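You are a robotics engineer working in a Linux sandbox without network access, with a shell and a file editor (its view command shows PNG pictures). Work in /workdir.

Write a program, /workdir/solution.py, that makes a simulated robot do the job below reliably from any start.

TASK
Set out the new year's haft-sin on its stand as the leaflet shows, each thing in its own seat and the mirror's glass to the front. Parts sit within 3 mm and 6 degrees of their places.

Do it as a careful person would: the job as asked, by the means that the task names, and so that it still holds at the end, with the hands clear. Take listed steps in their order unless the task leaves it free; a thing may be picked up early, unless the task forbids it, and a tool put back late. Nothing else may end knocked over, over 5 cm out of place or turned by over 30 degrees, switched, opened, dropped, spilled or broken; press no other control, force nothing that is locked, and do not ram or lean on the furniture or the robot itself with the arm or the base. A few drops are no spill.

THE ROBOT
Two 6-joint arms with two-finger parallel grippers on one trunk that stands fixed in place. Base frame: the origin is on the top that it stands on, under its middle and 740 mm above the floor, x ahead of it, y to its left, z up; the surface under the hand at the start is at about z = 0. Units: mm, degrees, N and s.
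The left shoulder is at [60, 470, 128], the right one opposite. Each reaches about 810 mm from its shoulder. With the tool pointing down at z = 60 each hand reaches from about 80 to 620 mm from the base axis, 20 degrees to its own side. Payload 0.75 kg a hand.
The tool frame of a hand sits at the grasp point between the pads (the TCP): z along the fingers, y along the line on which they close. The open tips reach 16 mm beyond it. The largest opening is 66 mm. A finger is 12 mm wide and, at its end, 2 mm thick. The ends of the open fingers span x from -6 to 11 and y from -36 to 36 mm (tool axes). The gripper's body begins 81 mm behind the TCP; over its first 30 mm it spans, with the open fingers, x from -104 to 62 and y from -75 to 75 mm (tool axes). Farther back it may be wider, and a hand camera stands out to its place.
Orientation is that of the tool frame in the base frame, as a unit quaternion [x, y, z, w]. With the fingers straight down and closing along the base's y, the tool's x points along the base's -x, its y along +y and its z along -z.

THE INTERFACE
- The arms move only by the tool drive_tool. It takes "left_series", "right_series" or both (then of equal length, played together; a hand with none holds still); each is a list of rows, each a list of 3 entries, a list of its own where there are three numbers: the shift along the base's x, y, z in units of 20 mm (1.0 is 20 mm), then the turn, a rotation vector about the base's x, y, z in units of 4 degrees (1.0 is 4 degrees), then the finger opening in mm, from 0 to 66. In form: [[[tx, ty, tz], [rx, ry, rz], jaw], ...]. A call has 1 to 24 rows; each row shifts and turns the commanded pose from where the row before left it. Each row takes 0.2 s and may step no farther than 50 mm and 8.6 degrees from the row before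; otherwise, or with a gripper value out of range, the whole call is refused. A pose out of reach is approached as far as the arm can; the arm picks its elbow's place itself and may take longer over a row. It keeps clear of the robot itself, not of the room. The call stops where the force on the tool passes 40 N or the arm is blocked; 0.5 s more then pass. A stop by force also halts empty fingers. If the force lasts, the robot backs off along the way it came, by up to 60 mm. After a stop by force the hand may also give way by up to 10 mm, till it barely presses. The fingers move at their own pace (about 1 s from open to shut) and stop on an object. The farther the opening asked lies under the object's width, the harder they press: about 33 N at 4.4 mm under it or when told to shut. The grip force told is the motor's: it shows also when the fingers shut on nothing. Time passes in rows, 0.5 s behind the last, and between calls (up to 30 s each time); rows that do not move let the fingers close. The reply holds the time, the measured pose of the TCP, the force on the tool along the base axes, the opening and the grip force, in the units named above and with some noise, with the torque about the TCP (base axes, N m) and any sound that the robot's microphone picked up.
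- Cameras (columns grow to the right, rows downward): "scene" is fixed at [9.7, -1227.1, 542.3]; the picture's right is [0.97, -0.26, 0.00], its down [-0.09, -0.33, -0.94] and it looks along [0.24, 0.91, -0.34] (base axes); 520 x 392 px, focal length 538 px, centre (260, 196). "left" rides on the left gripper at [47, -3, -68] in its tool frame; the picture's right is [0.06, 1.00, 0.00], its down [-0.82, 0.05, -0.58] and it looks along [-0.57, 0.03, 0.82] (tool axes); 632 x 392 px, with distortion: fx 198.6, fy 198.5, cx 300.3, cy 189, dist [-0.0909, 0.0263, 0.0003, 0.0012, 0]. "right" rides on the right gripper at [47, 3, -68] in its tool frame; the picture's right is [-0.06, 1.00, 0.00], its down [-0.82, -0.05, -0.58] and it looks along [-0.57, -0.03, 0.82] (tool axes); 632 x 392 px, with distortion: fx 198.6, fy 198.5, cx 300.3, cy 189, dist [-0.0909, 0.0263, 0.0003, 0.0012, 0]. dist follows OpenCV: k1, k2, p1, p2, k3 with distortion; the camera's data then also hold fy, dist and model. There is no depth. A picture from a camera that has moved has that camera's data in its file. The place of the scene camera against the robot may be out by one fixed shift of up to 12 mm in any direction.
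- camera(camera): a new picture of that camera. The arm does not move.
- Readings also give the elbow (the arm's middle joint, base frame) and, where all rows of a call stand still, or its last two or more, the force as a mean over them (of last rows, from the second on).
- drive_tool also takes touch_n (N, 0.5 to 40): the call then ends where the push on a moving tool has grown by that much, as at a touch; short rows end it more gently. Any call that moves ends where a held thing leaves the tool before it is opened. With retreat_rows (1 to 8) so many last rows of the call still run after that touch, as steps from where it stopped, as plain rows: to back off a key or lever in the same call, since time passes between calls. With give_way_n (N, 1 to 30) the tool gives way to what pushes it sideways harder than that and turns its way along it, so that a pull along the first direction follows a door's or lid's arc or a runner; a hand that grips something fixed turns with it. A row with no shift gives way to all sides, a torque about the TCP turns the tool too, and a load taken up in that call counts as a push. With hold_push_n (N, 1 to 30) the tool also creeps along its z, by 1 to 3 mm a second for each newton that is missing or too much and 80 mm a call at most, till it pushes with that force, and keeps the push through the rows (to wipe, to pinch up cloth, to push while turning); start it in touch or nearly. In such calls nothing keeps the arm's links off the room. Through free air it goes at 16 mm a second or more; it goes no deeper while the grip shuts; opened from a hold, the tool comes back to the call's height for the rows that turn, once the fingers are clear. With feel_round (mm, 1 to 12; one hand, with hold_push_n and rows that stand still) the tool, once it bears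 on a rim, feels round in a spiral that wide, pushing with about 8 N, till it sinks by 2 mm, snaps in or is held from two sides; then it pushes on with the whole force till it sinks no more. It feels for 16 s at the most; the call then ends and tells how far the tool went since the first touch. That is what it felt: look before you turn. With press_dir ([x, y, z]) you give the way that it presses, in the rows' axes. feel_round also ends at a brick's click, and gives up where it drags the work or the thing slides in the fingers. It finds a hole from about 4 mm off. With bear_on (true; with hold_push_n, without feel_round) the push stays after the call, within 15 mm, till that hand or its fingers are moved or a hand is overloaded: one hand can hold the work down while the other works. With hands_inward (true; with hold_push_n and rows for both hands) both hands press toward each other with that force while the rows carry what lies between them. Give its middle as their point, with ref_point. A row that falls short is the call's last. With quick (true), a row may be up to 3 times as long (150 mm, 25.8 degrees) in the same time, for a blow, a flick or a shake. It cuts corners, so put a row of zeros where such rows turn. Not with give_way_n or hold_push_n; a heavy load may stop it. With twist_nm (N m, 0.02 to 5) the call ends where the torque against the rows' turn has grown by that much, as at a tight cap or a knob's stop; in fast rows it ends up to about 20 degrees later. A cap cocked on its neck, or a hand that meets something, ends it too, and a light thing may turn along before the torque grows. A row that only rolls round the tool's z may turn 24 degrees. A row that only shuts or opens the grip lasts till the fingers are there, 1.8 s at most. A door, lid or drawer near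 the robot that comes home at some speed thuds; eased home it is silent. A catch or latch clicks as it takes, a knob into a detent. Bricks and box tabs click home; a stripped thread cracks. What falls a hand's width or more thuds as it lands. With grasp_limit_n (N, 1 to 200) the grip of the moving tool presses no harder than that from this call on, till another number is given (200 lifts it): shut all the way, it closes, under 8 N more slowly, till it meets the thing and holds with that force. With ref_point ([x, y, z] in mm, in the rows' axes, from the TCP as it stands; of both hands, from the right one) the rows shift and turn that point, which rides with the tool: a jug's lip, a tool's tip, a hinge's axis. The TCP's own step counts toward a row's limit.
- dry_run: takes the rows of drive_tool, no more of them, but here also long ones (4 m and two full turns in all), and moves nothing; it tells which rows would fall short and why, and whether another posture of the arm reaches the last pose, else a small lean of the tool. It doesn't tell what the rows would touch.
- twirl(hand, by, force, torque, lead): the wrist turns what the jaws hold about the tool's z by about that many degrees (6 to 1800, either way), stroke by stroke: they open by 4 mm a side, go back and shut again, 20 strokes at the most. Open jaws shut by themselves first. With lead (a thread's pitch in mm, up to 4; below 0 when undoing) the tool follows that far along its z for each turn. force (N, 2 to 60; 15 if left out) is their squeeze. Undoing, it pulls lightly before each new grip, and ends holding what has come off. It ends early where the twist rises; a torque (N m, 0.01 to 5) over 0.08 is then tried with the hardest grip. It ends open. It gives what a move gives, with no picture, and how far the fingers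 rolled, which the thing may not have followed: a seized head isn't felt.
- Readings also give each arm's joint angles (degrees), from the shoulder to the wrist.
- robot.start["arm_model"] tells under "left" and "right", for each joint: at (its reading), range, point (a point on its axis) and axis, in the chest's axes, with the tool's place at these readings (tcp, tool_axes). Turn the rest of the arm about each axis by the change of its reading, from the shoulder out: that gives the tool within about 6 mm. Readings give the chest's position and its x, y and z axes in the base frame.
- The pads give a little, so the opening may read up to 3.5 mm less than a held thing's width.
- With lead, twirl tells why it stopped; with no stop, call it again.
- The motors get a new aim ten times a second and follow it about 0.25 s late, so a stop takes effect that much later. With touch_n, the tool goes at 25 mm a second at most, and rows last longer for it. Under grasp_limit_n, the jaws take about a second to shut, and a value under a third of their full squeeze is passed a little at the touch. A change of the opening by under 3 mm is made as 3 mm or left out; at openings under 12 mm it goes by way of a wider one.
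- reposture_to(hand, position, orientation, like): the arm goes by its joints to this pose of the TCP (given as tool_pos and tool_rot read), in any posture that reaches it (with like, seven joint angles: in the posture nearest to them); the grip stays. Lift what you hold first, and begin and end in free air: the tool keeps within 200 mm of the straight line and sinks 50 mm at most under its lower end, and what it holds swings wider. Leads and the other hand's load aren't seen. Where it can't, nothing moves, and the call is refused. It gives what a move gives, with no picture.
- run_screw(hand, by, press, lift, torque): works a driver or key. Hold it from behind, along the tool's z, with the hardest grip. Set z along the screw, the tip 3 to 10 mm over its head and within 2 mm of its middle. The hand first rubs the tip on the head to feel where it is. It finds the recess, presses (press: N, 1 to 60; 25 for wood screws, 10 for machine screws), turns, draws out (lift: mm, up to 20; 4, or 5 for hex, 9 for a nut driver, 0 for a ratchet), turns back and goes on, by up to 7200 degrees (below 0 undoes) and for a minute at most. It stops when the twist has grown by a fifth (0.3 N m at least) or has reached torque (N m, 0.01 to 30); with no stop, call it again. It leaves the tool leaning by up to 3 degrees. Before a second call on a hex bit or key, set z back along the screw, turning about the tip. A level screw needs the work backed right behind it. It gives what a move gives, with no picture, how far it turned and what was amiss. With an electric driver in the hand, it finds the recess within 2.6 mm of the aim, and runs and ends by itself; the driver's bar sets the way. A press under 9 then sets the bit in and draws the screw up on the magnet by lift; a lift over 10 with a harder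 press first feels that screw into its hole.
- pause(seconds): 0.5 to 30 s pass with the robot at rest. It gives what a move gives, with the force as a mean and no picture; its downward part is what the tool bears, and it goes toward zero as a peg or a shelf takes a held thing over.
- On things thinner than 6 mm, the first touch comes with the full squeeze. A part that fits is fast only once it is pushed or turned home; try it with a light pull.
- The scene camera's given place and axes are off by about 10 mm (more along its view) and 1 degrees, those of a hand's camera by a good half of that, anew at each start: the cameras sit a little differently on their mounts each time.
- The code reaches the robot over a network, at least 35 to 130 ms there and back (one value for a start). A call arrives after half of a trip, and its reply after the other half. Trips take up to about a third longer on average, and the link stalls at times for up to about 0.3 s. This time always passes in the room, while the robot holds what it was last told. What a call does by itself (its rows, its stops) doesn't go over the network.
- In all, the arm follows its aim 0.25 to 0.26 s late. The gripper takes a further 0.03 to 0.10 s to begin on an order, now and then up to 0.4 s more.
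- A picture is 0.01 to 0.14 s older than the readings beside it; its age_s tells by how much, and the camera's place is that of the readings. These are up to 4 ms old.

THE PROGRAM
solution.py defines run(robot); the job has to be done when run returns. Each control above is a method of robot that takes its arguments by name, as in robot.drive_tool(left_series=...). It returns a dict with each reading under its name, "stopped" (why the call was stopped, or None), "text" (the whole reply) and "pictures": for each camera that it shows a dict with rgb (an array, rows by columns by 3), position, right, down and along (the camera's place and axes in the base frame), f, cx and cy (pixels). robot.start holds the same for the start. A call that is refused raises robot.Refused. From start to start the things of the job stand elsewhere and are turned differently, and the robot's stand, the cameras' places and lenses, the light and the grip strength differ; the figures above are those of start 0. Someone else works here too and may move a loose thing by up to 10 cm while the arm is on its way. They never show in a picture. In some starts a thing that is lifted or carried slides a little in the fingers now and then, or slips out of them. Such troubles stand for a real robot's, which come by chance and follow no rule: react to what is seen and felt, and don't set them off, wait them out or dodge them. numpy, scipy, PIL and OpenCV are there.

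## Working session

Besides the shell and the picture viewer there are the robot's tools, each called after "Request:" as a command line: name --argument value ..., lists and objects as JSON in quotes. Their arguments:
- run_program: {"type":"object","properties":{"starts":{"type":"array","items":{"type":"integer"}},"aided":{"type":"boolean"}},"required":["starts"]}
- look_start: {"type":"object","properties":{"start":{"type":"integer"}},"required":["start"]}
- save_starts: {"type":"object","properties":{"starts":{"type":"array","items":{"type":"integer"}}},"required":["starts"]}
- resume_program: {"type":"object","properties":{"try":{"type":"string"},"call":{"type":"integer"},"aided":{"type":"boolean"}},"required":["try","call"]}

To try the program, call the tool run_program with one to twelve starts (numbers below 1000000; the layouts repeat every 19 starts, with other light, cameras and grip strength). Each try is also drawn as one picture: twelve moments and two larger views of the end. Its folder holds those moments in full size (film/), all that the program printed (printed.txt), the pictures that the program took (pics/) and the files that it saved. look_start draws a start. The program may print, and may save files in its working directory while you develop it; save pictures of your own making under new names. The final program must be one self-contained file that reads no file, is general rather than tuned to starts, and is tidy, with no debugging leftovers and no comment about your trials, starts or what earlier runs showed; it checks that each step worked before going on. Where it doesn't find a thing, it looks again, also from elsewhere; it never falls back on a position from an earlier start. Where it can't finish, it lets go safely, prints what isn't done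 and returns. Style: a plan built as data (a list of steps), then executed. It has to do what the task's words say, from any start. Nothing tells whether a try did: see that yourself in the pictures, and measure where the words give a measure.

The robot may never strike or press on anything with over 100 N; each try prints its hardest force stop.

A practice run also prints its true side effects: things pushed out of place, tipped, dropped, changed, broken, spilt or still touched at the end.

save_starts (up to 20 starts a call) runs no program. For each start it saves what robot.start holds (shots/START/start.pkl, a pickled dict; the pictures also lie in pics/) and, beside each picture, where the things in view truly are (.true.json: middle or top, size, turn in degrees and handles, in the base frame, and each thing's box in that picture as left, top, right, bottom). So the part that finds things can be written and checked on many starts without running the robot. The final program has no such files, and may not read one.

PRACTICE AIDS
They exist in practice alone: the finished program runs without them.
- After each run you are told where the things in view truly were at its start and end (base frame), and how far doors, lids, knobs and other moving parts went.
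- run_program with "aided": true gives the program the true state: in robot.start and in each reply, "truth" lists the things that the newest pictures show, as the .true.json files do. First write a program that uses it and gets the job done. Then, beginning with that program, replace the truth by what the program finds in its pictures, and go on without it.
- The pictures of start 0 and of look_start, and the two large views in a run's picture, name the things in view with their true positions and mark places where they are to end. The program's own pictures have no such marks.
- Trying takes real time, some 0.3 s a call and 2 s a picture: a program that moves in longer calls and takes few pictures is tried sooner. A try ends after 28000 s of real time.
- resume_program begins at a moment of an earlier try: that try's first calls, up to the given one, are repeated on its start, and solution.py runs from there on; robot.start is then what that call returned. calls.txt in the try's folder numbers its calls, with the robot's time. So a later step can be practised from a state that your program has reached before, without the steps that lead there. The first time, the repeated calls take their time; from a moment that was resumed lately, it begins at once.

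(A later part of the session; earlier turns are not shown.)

```bash
cd /workdir && ls src dev runs | head -100 && wc -l src/*.py solution.py
```

```text
dev:
__pycache__
ba.py
build.py
cal_004_start0.pkl
cal_004_start1.pkl
cal_004_start4.pkl
cal_004_start9.pkl
cal_007_start5.pkl
cal_007_start8.pkl
cal_007_start9.pkl
calib_off.py
cam.py
chk.py
cmdq.py
colst.py
drv.py
ed.py
fake.py
fing.py
fing2.py
fing3.py
fr.py
jfit.py
kfit.py
kin.py
ledge.py
lib.py
noise.py
plan_off.py
prof.py
pv.py
rec.py
rect.py
replay.py
side.py
sq.sh
standfit.py
trk.py
vw.py
x_fine.py
x_survey.py
x_try.py

runs:
002_start1
003_start0
004_start0
004_start1
004_start4
004_start9
005_start2
005_start3
006_start2
007_start5
007_start8
007_start9
008_start2
008_start3
009_start2
010_start2
011_start2
012_start1
012_start8
013_start1
013_start8

src:
a_geom.py
b_shape.py
c_view.py
d_arm.py
e_see.py
f_plan.py
g_work.py
h_job.py
   135 src/a_geom.py
   183 src/b_shape.py
   254 src/c_view.py
   169 src/d_arm.py
   162 src/e_see.py
   183 src/f_plan.py
   101 src/g_work.py
   297 src/h_job.py
  1537 solution.py
  3021 total
```

```bash
cd /workdir && cat src/h_job.py
```

```text
# ------------------------------------------------------------------- the job

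@dataclass(eq=False)
class Step:
    """One thing to set out, on the stand or in what an earlier step has set there."""
    name: str
    kind: Kind
    place: tuple      # of its foot
    depth: float      # how far that is under the seat's rim
    base: str = None
    drop: float = 0   # how far above its place it is let go, where fingers don't fit in


def in_board(name, kind, x, y):
    return Step(name, kind, (x, y, BOARD_TOP - SEAT_DEPTH), SEAT_DEPTH)


SEAT_DEPTH = 8.5
PLAN = [
    Step("left candlestick", STICK, (BACK_ROW, STICK_Y, STEP_TOP - SEAT_DEPTH), SEAT_DEPTH),
    Step("right candlestick", STICK, (BACK_ROW, -STICK_Y, STEP_TOP - SEAT_DEPTH), SEAT_DEPTH),
    Step("left candle", CANDLE, (0, 0, 51), 15, base="left candlestick"),
    Step("right candle", CANDLE, (0, 0, 51), 15, base="right candlestick"),
    Step("mirror", MIRROR, (BACK_ROW, 0, STEP_TOP - 17), 17),
    in_board("oleaster bowl", OLEASTER_BOWL, MIDDLE_ROW, -76),
    in_board("sprout bowl", SPROUT_BOWL, MIDDLE_ROW, 0),
    in_board("pudding bowl", PUDDING_BOWL, MIDDLE_ROW, 76),
    Step("blue egg", BLUE_EGG, (0, -CUP_Y, 28.5), 5),
    Step("red egg", RED_EGG, (0, CUP_Y, 28.5), 5),
    in_board("purple bowl", PURPLE_BOWL, FRONT_ROW, -114),
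    in_board("coin bowl", COIN_BOWL, FRONT_ROW, -38),
    in_board("yellow bowl", YELLOW_BOWL, FRONT_ROW, 38),
    in_board("sumac bowl", SUMAC_BOWL, FRONT_ROW, 114),
    Step("garlic", GARLIC, (0, 0, 12), 20, base="purple bowl", drop=8),
    Step("apple", APPLE, (0, 0, 12), 20, base="yellow bowl", drop=1),
]

LEANS = np.arange(-20, 56, 5)
SPINS = frame(rotation=turn(Z, np.arange(0, 360, 10)))
RELAY = ((70, 180), (-130, 131))  # where one arm may set a thing down for the other
RELAY_COST = 7.0


def grips(kind):
    """The ways to hold a kind of thing, as its poses in the tool's axes, and what each costs."""
    heading, lean = np.array(list(itertools.product([0] if kind.round else [90, -90], LEANS))).T
    tools = frame(Z * kind.hold, pointing(heading, lean)) @ frame(-PINCH)
    return inverse(tools), (lean / 18) ** 2


def upright(pose, pivot=ORIGIN):
    return nudged(pose, np.r_[ORIGIN, to_rotvec(righting(pose[:3, 2]))], pivot)


def turned_like(seat, pose, kind):
    """The seat's pose for a thing, with a round one keeping the way that it is turned."""
    if not kind.round:
        return seat
    return frame(seat[:3, 3], righting(pose[:3, 2], seat[:3, 2]) @ pose[:3, :3])


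class Job(Workplace):
    """Carries things to their seats."""

    def __init__(self, robot):
        super().__init__(robot)
        self.done = {}

    def seat(self, step):
        base = self.done[step.base].pose if step.base else self.stand
        return upright(base @ frame(step.place))

    def stances(self, arm, kind, pose, grip, obstacles):
        """For each grip, the best tool pose that holds a thing at a pose, and what it costs."""
        tools = pose @ (SPINS if kind.round else SPINS[:1]) @ inverse(grip)[:, None]
        cost = np.maximum(strain(arm, tools), strain(arm, shifted(tools, Z * 45)) - 2)
        near = cost < 25
        if near.any():
            balls = body_balls(arm, arm.joints_for(tools[near]), min(kind.width + 12, OPEN), loaded=False)
            gap = gaps(*balls, obstacles)
            cost[near] += np.where(gap.min(0) > 1, (((14 - gap) / 5).clip(0) ** 2).sum(0), np.inf)
        cost[~near] = np.inf
        best = cost.argmin(1)
        return tools[np.arange(len(grip)), best], cost.min(1)

    def choose(self, thing, seat):
        """(cost, arm, grip, where to) for the best way to bring a thing to, or toward, its seat."""
        kind, obstacles = thing.kind, self.clutter(thing)
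        grip, price = grips(kind)
        take, give = ({arm: self.stances(arm, kind, pose, grip, obstacles)[1] for arm in self.arms}
                      for pose in (upright(thing.pose), seat))
        ways = []
        for arm in self.arms:
            cost = price + take[arm] + give[arm]
            ways.append((cost.min(), arm, grip[cost.argmin()], None))
        if min(way[0] for way in ways) > RELAY_COST and kind not in (CANDLE, MIRROR):
            places = grid(*RELAY, 22)
            room = clearance(places[:, None] + Z * 45, kind.radius, obstacles[1:])
            places = places[np.argsort(abs(places[:, 1]) / 10 - room.clip(0, 40))[:5]]
            for spot in frame(places):
                stop = {arm: self.stances(arm, kind, spot, grip, obstacles)[1] for arm in self.arms}
                for arm in self.arms:
                    cost = price + take[arm] + stop[arm]
                    rest = min((price + stop[other] + give[other]).min() for other in self.arms)
                    ways.append((cost.min() + rest + RELAY_COST, arm, grip[cost.argmin()], spot))
        best = min(ways, key=lambda way: way[0])
        note('choose',kind.name,best[1].side,best[0],'direct',ways[0][0],ways[1][0],'lean',angle_between(best[2][:3,2],-Z),None if best[3] is None else best[3][:3,3]) #D
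        return best

    def stance(self, arm, thing, pose, grip):
        tools, cost = self.stances(arm, thing.kind, pose, grip[None], self.clutter(thing))
        note('  stance',cost,arm.joints_for(tools[0])) #D
        if np.isinf(cost[0]):
            raise Trouble(f"the {arm.side} hand has no room for the {thing.kind.name}")
        return tools[0]

    def unhidden(self, view, thing=None):
        """A look at a thing, or at the stand: the view, and its pixels that nothing nearer covers."""
        eye, loads = view.pose[:3, 3], [arm.load for arm in self.arms]
        bodies = [(t.kind.shape, t.pose) for t in self.things if t is not thing and (
            thing is None or t in loads or length(t.place[:2] - eye[:2]) < length(thing.place[:2] - eye[:2]))]
        bodies += [(finger_shape(arm.opening, part), arm.tool) for arm in self.arms for part in FINGER_PARTS
                   if length(arm.tool - view.tool) > 50]
        return view, view.unhidden(bodies)

    def watch(self, view, thing, search):
        """Measures a loose thing anew; tells whether it was there."""
        kind, looks = thing.kind, [self.unhidden(view, thing)]
        spin = 0.01 if kind.round else 4
        fit = measure(looks, kind, upright(thing.pose), [8, 8, 2, 0.3, 0.3, spin], [search, search, 3, 0, 0, 0])
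        fit = surest(fit, measure(looks, kind, fit.pose, [4, 4, 4, 4, 4, spin], [1.5, 1.5, 0, 5, 5, 0]))
        colours = resemblance(looks, kind.signs, fit.pose[None])[0]
        note('  watch',kind.name,fit.share,fit.hits,colours,offset(fit.pose,thing.pose,Z*kind.hold),fit.pose[:3,3],truth(kind,fit.pose)) #D
        there = fit.hits > 20 and fit.share > (0.45 if colours > 0.3 else 0.8)
        if there:
            thing.pose = fit.pose
        return there

    def watch_load(self, arm, view, hidden=-np.inf):
        """Measures how a thing lies in the hand, where it may have slid."""
        kind, tool = arm.load.kind, arm.tool
        look, free = self.unhidden(view, arm.load)
        look = copy.copy(look)
        look.pose = inverse(tool) @ view.pose
        looks, own = [(look, free)], length(tool - view.tool) < 50
        tight = [1.5, 0.7, 1.5, 0.6, 0.8, 0.6] if own else [3, 3, 3, 2, 2, 2]
        fit = measure(looks, kind, arm.first_grip, tight, [3, 0 if own else 3, 3, 0, 0, 0], hidden)
        slid = measure(looks, kind, arm.grip, [6, 1 if own else 3, 6, 2, 8, 2], [8, 0, 8, 0, 12, 0], hidden)
        note('  load',fit.share,fit.hits,'%.0f/%.0f'%(fit.merit,slid.merit),offset(surest(fit,slid).pose,arm.grip,Z*kind.hold),carry(surest(fit,slid).pose,Z*kind.hold),truth(kind,tool@fit.pose)) #D
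        if surest(fit, slid) is slid:
            fit, arm.first_grip = slid, slid.pose
        if fit.share < 0.3:
            raise Trouble(f"the {kind.name} can't be made out in the {arm.side} hand")
        arm.grip = fit.pose
        arm.load.pose = tool @ arm.grip

    def drift(self, view):
        """How the room seems shifted from here, going by the stand."""
        fit = fit_edges([self.unhidden(view)], STAND, self.stand, [3, 3, 3, 0.5, 0.5, 0.5], (5, 4, 3, 2, 2))
        note('  drift',fit.share,fit.hits,offset(fit.pose,self.stand)) #D
        return fit.pose @ inverse(self.stand)

    def hover(self, kind):
        return kind.height - kind.hold + 32

    def pick(self, arm, thing, grip):
        kind = thing.kind
        self.park(self.other(arm))
        arm.jaw = min(kind.width + 22, OPEN)
        tool = self.stance(arm, thing, upright(thing.pose, Z * kind.hold), grip)
        self.travel(arm, shifted(tool, Z * self.hover(kind)))
        for rise, search in ((self.hover(kind) - 18, 10), (0, 3)):
            if not self.watch(arm.look(), thing, search):
                raise Trouble(f"the {kind.name} isn't where it was")
            tool = turned_like(upright(thing.pose, Z * kind.hold), tool @ grip, kind) @ inverse(grip)
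            for _ in range(3):
                arm.glide(shifted(tool, Z * rise))
                miss = offset(shifted(tool, Z * rise), arm.tool, PINCH)
                note('  glide',miss) #D
                if length(miss[:2]) < 1.6 and abs(miss[2]) < 1.8 + rise / 6:
                    break
        arm.set_jaw(0, grasp_limit_n=kind.squeeze)
        note('  shut',arm.opening,Rec.last[arm.side+'_finger_force']) #D
        if not -6 < arm.opening - kind.width < 4:
            raise Trouble(f"the {kind.name} wasn't gripped")
        arm.load, arm.grip = thing, inverse(arm.tool) @ thing.pose
        arm.grip[1, 3] -= carry(arm.grip, Z * kind.hold)[1]
        arm.first_grip = arm.grip
        arm.glide(shifted(arm.tool, Z * 38), pace=6)
        if kind.round:
            self.watch_load(arm, arm.look())

    def post_watcher(self, arm, target):
        """Brings the other arm to where it sees a point from the stand's front."""
        watcher = self.other(arm)
        poses, cost = viewpoints(watcher, target, (160, 190, 220, 260), self.obstacles(watcher), ahead=30, room=28)
        sight = carry(inverse(self.stand), target) - carry(inverse(self.stand) @ poses, watcher.mount[:3, 3])
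        way = sight / length(sight, axis=1, keepdims=True)
        cost += length(way - (0.7, -0.4 * np.sign(watcher.linkage.shoulder[1]), -0.6), axis=1) * 8 + length(sight, axis=1) / 40
        note('  watcher',len(cost),cost.min(),sight[cost.argmin()]) #D
        self.travel(watcher, poses[cost.argmin()])
        return watcher

    def sight(self, arm, watcher, seat, base, hidden=-np.inf):
        """Measures the load and its seat in one picture; returns the seat's pose."""
        view = watcher.look()
        self.watch_load(arm, view, hidden)
        drift = self.drift(view)
        if base and base.kind is STICK:
            guess = drift @ base.pose
            fit = measure([self.unhidden(view, base)], STICK, guess, [1, 1, 0.3, 0.2, 0.2, 0.01], [0] * 6, SEAT_DEPTH)
            note('  base',fit.share,fit.hits,offset(fit.pose,guess)) #D
            drift = fit.pose @ inverse(base.pose)
        return drift @ seat

    def aim(self, arm, watcher, seat, step, aside):
        """Brings the load's foot just above its seat; returns the seat's pose as seen from there."""
        thing, base = arm.load, self.done.get(step.base)
        for rounds in range(4):
            here = self.sight(arm, watcher, seat, base)
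            entry = shifted(turned_like(here, thing.pose, thing.kind), aside + Z * step.depth)
            miss = entry[:2, 3] - arm.landing(arm.joints, arm.grip[:3, 3], entry[2, 3] - 2)
            note('  aim',miss,'up',thing.place[2]-entry[2,3],'tilt',angle_between(thing.pose[:3,2],here[:3,2])) #D
            if rounds and length(miss) < 0.4 + 0.2 * rounds:
                break
            arm.line_up(shifted(entry, -2 * Z) @ inverse(arm.grip), arm.grip[:3, 3], 9, 0.5)
        return here

    def press_home(self, arm, watcher, seat, step, here):
        """Lowers the load till it is stopped; tells whether it is then down in its seat."""
        foot, bottom = arm.grip[:3, 3], here[2, 3] + step.drop
        height = arm.lower(foot, bottom + (1.5 if step.drop else -4))
        for push in (5, 8):
            if height < bottom + 1.2:
                break
            before, height = height, arm.lower(foot, bottom if step.drop else height - push)
            if height > before - 0.7 and height > bottom + 4:
                break
        here = self.sight(arm, watcher, seat, self.done.get(step.base), 0 if step.drop else step.depth + 3)
        miss = carry(inverse(here), arm.load.place)
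        note('  down',height-bottom,'seen',miss,'tilt',angle_between(arm.load.pose[:3,2],here[:3,2])) #D
        return max(height - bottom, miss[2] - step.drop) < 3.5

    def put(self, arm, seat, step):
        thing, kind = arm.load, arm.load.kind
        self.travel(arm, shifted(self.stance(arm, thing, shifted(seat, Z * step.drop), arm.grip), Z * (step.depth + 26)))
        watcher = arm if kind.round else self.post_watcher(arm, seat[:3, 3] + Z * 60)
        for aside in [ORIGIN, ORIGIN, *ring(1.1, 0, count=4)]:
            here = self.aim(arm, watcher, seat, step, aside)
            if self.press_home(arm, watcher, seat, step, here):
                break
            arm.glide(shifted(arm.tool, Z * (here[2, 3] + step.depth + 10 - thing.place[2])), free=False)
        else:
            raise Trouble(f"the {kind.name} doesn't go into its seat")
        arm.steer(arm.joints, still=1)
        arm.set_jaw(kind.width + 10)
        arm.load, thing.pose = None, turned_like(seat, thing.pose, kind)
        arm.glide(shifted(arm.tool, Z * self.hover(kind)))
        return watcher

    def check(self, view, thing, step):
        """Whether a view shows a thing in its seat."""
        kind, drift = thing.kind, self.drift(view)
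        guess = drift @ turned_like(self.seat(step), thing.pose, kind)
        looks, spin = [self.unhidden(view, thing)], 0.01 if kind.round else 3
        fit = measure(looks, kind, guess, [1, 1, 0.7, 0.7, 0.7, spin], [1.5, 1.5, 0, 0, 0, 0], step.depth + 2)
        free = measure(looks, kind, guess, [5, 5, 5, 8, 8, spin], [3, 3, 3, 5, 5, 0], step.depth + 2)
        note('  check',fit.share,fit.hits,'%.0f/%.0f'%(fit.merit,free.merit),offset(fit.pose,guess),offset(free.pose,guess),truth(kind,fit.pose)) #D
        fit = surest(fit, free)
        thing.pose = inverse(drift) @ fit.pose
        return True

    def perform(self, step):
        seat = self.seat(step)
        loose = [t for t in self.things if t.kind is step.kind and t not in self.done.values()]
        thing = min(loose, key=lambda t: length(t.place - seat[:3, 3]))
        for _ in range(3):
            _, arm, grip, spot = self.choose(thing, shifted(seat, Z * step.drop))
            self.pick(arm, thing, grip)
            if spot is None:
                watcher = self.put(arm, seat, step)
                self.check(watcher.look(), thing, step)
                self.done[step.name] = thing
                return
            self.put(arm, spot, Step(step.name, step.kind, ORIGIN, 0))


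def run(robot):
    job = Job(robot)
    job.survey()
    for step in PLAN:
        note('STEP',step.name) #D
        job.perform(step)
    for arm in job.arms:
        job.park(arm)
```

```bash
cd /workdir && cat src/a_geom.py src/b_shape.py
```

```text
"""Sets out the haft-sin on its stand, step by step as the leaflet shows.

Each arm first calibrates itself and its camera on the stand and on its own
fingers.  Things are found by their colours, measured by fitting their outlines
to the hand cameras' pictures, and looked at again before they are gripped,
in the hand, and in their seats.  Units: mm, degrees, N.
"""
import copy
import itertools
from dataclasses import dataclass, field, replace

import cv2
import numpy as np
from scipy.optimize import least_squares
from scipy.spatial.transform import Rotation

# ------------------------------------------------------------------ geometry

X, Y, Z = np.eye(3)
ORIGIN = np.zeros(3)


def turn(axis, degrees):
    """Rotation matrices about an axis, one for each angle given."""
    x, y, z = axis
    cross = np.array([[0, -z, y], [z, 0, -x], [-y, x, 0]])
    angle = np.radians(degrees)[..., None, None]
    return np.eye(3) + np.sin(angle) * cross + (1 - np.cos(angle)) * (cross @ cross)


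def from_rotvec(vector):
    return Rotation.from_rotvec(vector, degrees=True).as_matrix()


def to_rotvec(matrix):
    return Rotation.from_matrix(matrix).as_rotvec(degrees=True)


def frame(position=(0, 0, 0), rotation=np.eye(3)):
    """4 x 4 poses from positions and rotation matrices."""
    batch = np.broadcast_shapes(np.shape(position)[:-1], np.shape(rotation)[:-2])
    pose = np.zeros(batch + (4, 4))
    pose[..., :3, :3], pose[..., :3, 3], pose[..., 3, 3] = rotation, position, 1
    return pose


inverse = np.linalg.inv
length = np.linalg.norm


def carry(pose, points):
    """Points given in a pose's own axes, in the axes that the pose is given in."""
    points = np.asarray(points, float)
    if points.ndim == 1:
        return pose[..., :3, :3] @ points + pose[..., :3, 3]
    return points @ np.swapaxes(pose[..., :3, :3], -1, -2) + pose[..., None, :3, 3]


def shifted(pose, shift):
    return frame(shift) @ pose


def nudged(pose, step, pivot=ORIGIN):
    """The pose shifted by step[:3] and turned by step[3:] about a point of its own."""
    rotation = from_rotvec(step[..., 3:]) @ pose[..., :3, :3]
    return frame(carry(pose, pivot) + step[..., :3] - rotation @ pivot, rotation)


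def offset(pose, origin, pivot=ORIGIN):
    """The step that nudges origin to pose."""
    turned = pose[..., :3, :3] @ np.swapaxes(origin[..., :3, :3], -1, -2)
    return np.concatenate([carry(pose, pivot) - carry(origin, pivot), to_rotvec(turned)], -1)


def angle_between(a, b):
    return np.degrees(np.arccos(np.clip(a @ b / length(a) / length(b), -1, 1)))


def righting(axis, to=Z):
    """The least rotation that lays one unit vector along another."""
    normal = np.cross(axis, to)
    if length(normal) < 1e-9:
        return np.eye(3) if axis @ to > 0 else turn(X, 180)
    return turn(normal / length(normal), angle_between(axis, to))


def pointing(heading, lean):
    """Tool rotation: fingers down, leaning by `lean` toward the compass `heading`."""
    return turn(Z, heading) @ turn(Y, 180 - np.asarray(lean, float))


# ---------------------------------------------------------------- kinematics

UPPER_ARM = np.array([59.55, 0, 300])
FOREARM, HAND = 300.0, 199.7
JOINT_LOW = np.array([-165, -80, 32, -100, 18, -165])
JOINT_HIGH = np.array([165, 65, 172, 100, 121, 165])


class Linkage:
    """An arm's nominal geometry; `sense` is the way its waist and rolls count."""

    def __init__(self, shoulder, sense):
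        self.shoulder, self.sense = np.array(shoulder, float), sense

    def forward(self, joints):
        waist, lift, elbow, roll, pitch, twist = np.moveaxis(joints, -1, 0)
        upper = turn(Z, self.sense * waist) @ turn(Y, lift)
        fore = upper @ turn(Y, elbow)
        hand = fore @ turn(Z, self.sense * roll) @ turn(Y, pitch) @ turn(Z, self.sense * twist)
        tip = self.shoulder + upper @ UPPER_ARM + fore[..., 2] * FOREARM + hand[..., 2] * HAND
        return frame(tip, hand)

    def elbow(self, joints):
        return self.shoulder + turn(Z, self.sense * joints[..., 0]) @ turn(Y, joints[..., 1]) @ UPPER_ARM

    def solve(self, pose):
        """Joint angles for tool poses; the elbow comes out straight beyond reach."""
        wrist = pose[..., :3, 3] - pose[..., :3, 2] * HAND - self.shoulder
        upper = length(UPPER_ARM)
        kink = np.degrees(np.arctan2(UPPER_ARM[0], UPPER_ARM[2]))
        span = length(wrist, axis=-1).clip(10, upper + FOREARM - 1e-6)
        heading = np.degrees(np.arctan2(wrist[..., 1], wrist[..., 0]))
        slope = np.arctan2(length(wrist[..., :2], axis=-1), wrist[..., 2])
        at_shoulder = np.arccos((upper ** 2 + span ** 2 - FOREARM ** 2) / (2 * upper * span))
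        at_elbow = np.arccos((upper ** 2 + FOREARM ** 2 - span ** 2) / (2 * upper * FOREARM))
        lift, elbow = np.degrees(slope - at_shoulder) - kink, 180 - np.degrees(at_elbow) + kink
        hand = np.swapaxes(turn(Z, heading) @ turn(Y, lift + elbow), -1, -2) @ pose[..., :3, :3]
        roll = np.degrees(np.arctan2(hand[..., 1, 2], hand[..., 0, 2]))
        pitch = np.degrees(np.arccos(hand[..., 2, 2].clip(-1, 1)))
        twist = np.degrees(np.arctan2(hand[..., 2, 1], -hand[..., 2, 0]))
        return np.stack([self.sense * heading, lift, elbow,
                         self.sense * roll, pitch, self.sense * twist], -1)


# -------------------------------------------------------------------- shapes

@dataclass(eq=False)
class Piece:
    """A convex part of a thing, or a flat patch (decal) on such a part."""
    points: np.ndarray
    colour: str
    decals: list = field(default_factory=list)
    dark: bool = False      # it looks darker than whatever lies round it
    crisp: bool = True      # its border with the thing's other pieces shows
    floor: float = -np.inf  # its outline is only true above this height

    def faces(self, eye):
        a, b, c = self.points[np.arange(3) * len(self.points) // 3]
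        return np.cross(b - a, c - a) @ (eye - a) > 0


def sunk(shape, depth):
    """A shape whose lowest part is hidden in a seat."""
    return [replace(piece, floor=max(piece.floor, depth), decals=sunk(piece.decals, depth)) for piece in shape]


def ring(radius, z, x=0.0, y=0.0, count=40):
    angles = np.arange(count) * 2 * np.pi / count
    return np.c_[x + radius * np.cos(angles), y + radius * np.sin(angles), np.full(count, z)]


def lathed(colour, *profile, at=(0, 0), decals=(), **looks):
    """A piece turned about an upright axis through (radius, height) points."""
    return Piece(np.vstack([ring(*point, *at) for point in profile]), colour, list(decals), **looks)


def polygon(*corners):
    """Points along a polygon's sides, close enough together to be cut off behind a camera."""
    corners = np.array(corners, float)
    return np.vstack([np.linspace(a, b, int(length(b - a) / 10) + 1, endpoint=False)
                      for a, b in zip(corners, np.roll(corners, -1, 0))])


def rectangle(x0, x1, y0, y1, z):
    return polygon((x0, y0, z), (x1, y0, z), (x1, y1, z), (x0, y1, z))


def block(colour, x0, x1, y0, y1, z0, z1, decals=(), **looks):
    top = rectangle(x0, x1, y0, y1, z1)
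    return Piece(np.vstack([rectangle(x0, x1, y0, y1, z0), top]), colour,
                 [Piece(top, colour), *decals], **looks)


def finger_shape(jaw, sections):
    """Both fingers from (z, x from, x to, inner y, outer y) cuts, y beyond the opening."""
    points = np.array([(x, jaw / 2 + y, z) for z, x0, x1, y0, y1 in sections
                       for x in (x0, x1) for y in (y0, y1)])
    return [Piece(points * [1, side, 1], "finger", dark=True, floor=sections[-1][0] + 2)
            for side in (1, -1)]


def arch(x, *corners):
    """The corners of a pointed arch that faces the front, from its (y, z) corners on one side."""
    return np.array([(x, -y, z) for y, z in corners] + [(x, y, z) for y, z in corners[-2::-1]])


def mirror_shape():
    rim = [(49.3, 19), (49.3, 100.5), (35.3, 128), (0, 149.8)]
    glass = arch(-5.8, (41.3, 26), (41.3, 96.7), (29.5, 120), (0, 138.7))
    return [Piece(np.vstack([arch(x, *rim) for x in (-5.8, 5.8)]), "gold",
                  [Piece(glass, "any", floor=30)], floor=24)]


def stand_shape():
    def hole(outline):
        return Piece(outline, "wood", dark=True)

    board = [hole(ring(SEAT_RADIUS, BOARD_TOP, x, y)) for x, ys in BOWL_ROWS for y in ys]
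    step = [hole(ring(SEAT_RADIUS, STEP_TOP, BACK_ROW, side * STICK_Y)) for side in (1, -1)]
    slot = hole(rectangle(BACK_ROW - 4.1, BACK_ROW + 4.1, -25.3, 25.3, STEP_TOP))
    cups = [lathed("gold", (8, 25), (20.2, 38), (20.2, 39.7), at=(0, side * CUP_Y), floor=36)
            for side in (1, -1)]
    return [block("wood", -108, 108, -168, 168, TRAY_TOP, BOARD_TOP, board, dark=True, floor=10),
            block("wood", 44.1, 108, -168, 168, BOARD_TOP, STEP_TOP, step + [slot], dark=True), *cups]


FINGERTIP = [(14.7, -1.0, 8.8, 0, 1.7), (-20, -13.9, 15.6, 3.6, 17.5)]
FINGER_PARTS = [[FINGERTIP[0], (-36, -19.8, 19, 5.2, 25)],
                [(-32, -19, 19, 4.8, 25), (-45, -24, 26, 5, 45), (-75, -34, 26, 6, 50)]]

# The stand, in its own axes: origin on the table under its middle, x to its back.
TRAY_TOP, BOARD_TOP, STEP_TOP = 6.0, 23.7, 41.5
FRONT_ROW, MIDDLE_ROW, BACK_ROW = -73.9, -3.9, 76.1
BOWL_ROWS = [(FRONT_ROW, (-114, -38, 38, 114)), (MIDDLE_ROW, (-76, 0, 76))]
SEAT_RADIUS, STICK_Y, CUP_Y = 16.4, 122.1, 142.0
STAND = stand_shape()


@dataclass(eq=False)
class Kind:
    """A kind of thing, in its own axes: origin under its foot, z up."""
    name: str
    shape: list
    signs: list          # (colour, points) to know it by; "not red" is for points round it
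    radius: float
    height: float
    hold: float          # the height at which it is gripped
    width: float         # how wide it is there
    squeeze: float       # the force that it is gripped with
    count: int = 1
    round: bool = True


def spots(*rings):
    return np.vstack([ring(radius, z, count=12 if radius > 5 else 3) for radius, z in rings])


def bowl(name, glaze, filling, height=34, *heap):
    rim = [Piece(ring(28.1, 34.2), glaze), Piece(ring(24.9, 34.2), filling, dark=filling in ("wine", "grass"))]
    shape = [lathed("any", (18, 5), (24.6, 13), (28.1, 21), (28.1, 34.2), decals=rim), *heap]
    signs = [(filling, spots((5, 34), (18, 34))), (glaze, spots((26.5, 34))),
             ("not " + filling, spots((40, 34)))]
    return Kind(name, shape, signs, 28.3, height, hold=27, width=56.2, squeeze=28)


def egg(name, paint):
    heights, radii = [0, 4, 10, 17, 25, 33, 40, 45, 48], [7, 12, 16.8, 18.9, 18.7, 16.2, 13, 8.4, 2]
    cuts = [0, 14.8, 17.8, 22.7, 27.1, 34.3, 36.5, 48]
    shape = [lathed(colour, *[(np.interp(z, heights, radii), z)
                              for z in [low, high] + [z for z in heights if low < z < high]])
             for colour, low, high in zip([paint, "gold"] * 4, cuts, cuts[1:])]
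    signs = [(paint, spots((2, 42), (9, 41))), ("not " + paint, spots((26, 28)))]
    return Kind(name, shape, signs, 19, 48, hold=20, width=37.8, squeeze=22)


APPLE = Kind("apple", [lathed("red", (9, 0), (17.6, 8), (20.9, 19), (19, 32.5)),
                       lathed("red", (19, 32.5), (10, 38))],
             [("red", spots((4, 30), (12, 28), (18, 24))), ("not red", spots((28, 22)))],
             21.3, 42, hold=26, width=41, squeeze=18)
GARLIC = Kind("garlic", [lathed("lilac", (10, 0), (16.3, 6), (19.7, 14.4), (17.7, 22), (7, 29)),
                         lathed("lilac", (7, 29), (3.9, 40), crisp=False)],
              [("lilac", spots((4, 24), (10, 20), (16, 16))), ("not lilac", spots((27, 16)))],
              20.5, 40, hold=19, width=39, squeeze=18)
STICK = Kind("candlestick",
             [lathed("gold", (15.8, 0), (15.8, 8), crisp=False, decals=[Piece(ring(15.8, 8), "gold")]),
              lathed("gold", (7, 14), (8.1, 22), (6.2, 32), crisp=False),
              lathed("gold", (6.2, 32), (9.2, 41), (6, 46), crisp=False),
              lathed("gold", (17, 48.5), (17, 50.5)),
              lathed("gold", (10.6, 50.5), (10.6, 66.5), crisp=False,
                     decals=[Piece(ring(10.6, 66.5), "gold"), Piece(ring(6.9, 64.5), "any", dark=True)])],
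             [("gold", spots((2, 25), (13, 50))), ("gold", spots((11, 4))), ("gold", spots((9, 65))),
              ("not gold", spots((25, 56)))],
             17, 67, hold=59, width=21.2, squeeze=25, count=2)
CANDLE = Kind("candle", [lathed("red", (5.9, 0), (6.2, 77.5), (2.4, 85.3))],
              [("red", spots((2, 55), (2, 75))), ("red", spots((2, 28), (2, 40))),
               ("not red", spots((16, 75)))],
              6.5, 90, hold=66, width=12.4, squeeze=18, count=2)
MIRROR = Kind("mirror", mirror_shape(),
              [("gold", arch(0, (31, 124), (15, 135), (0, 144))),
               ("gold", [(0, 45, z) for z in range(40, 110, 15)]),
               ("gold", [(0, -45, z) for z in range(40, 110, 15)])],
              50, 150, hold=140, width=11.6, squeeze=33, round=False)
COIN_BOWL = bowl("coin bowl", "blue", "gold", 37)
SUMAC_BOWL = bowl("sumac bowl", "white", "wine", 41)
PURPLE_BOWL = bowl("purple bowl", "purple", "purple")
YELLOW_BOWL = bowl("yellow bowl", "gold", "gold")
PUDDING_BOWL = bowl("pudding bowl", "pink", "brown")
OLEASTER_BOWL = bowl("oleaster bowl", "green", "brown", 42)
SPROUT_BOWL = bowl("sprout bowl", "teal", "grass", 62,
                   lathed("pink", (22.5, 42), (22.5, 45.4), decals=[Piece(ring(22.5, 45.4), "grass", dark=True)]),
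                   lathed("grass", (21, 45.4), (23, 60), floor=np.inf))
RED_EGG, BLUE_EGG = egg("red egg", "red"), egg("blue egg", "blue")
KINDS = [STICK, CANDLE, MIRROR, OLEASTER_BOWL, SPROUT_BOWL, PUDDING_BOWL, BLUE_EGG, RED_EGG,
         PURPLE_BOWL, COIN_BOWL, YELLOW_BOWL, SUMAC_BOWL, GARLIC, APPLE]


@dataclass(eq=False)
class Thing:
    """A thing in the room, and where it was last seen."""
    kind: Kind
    pose: np.ndarray

    @property
    def place(self):
        return self.pose[:3, 3]
```

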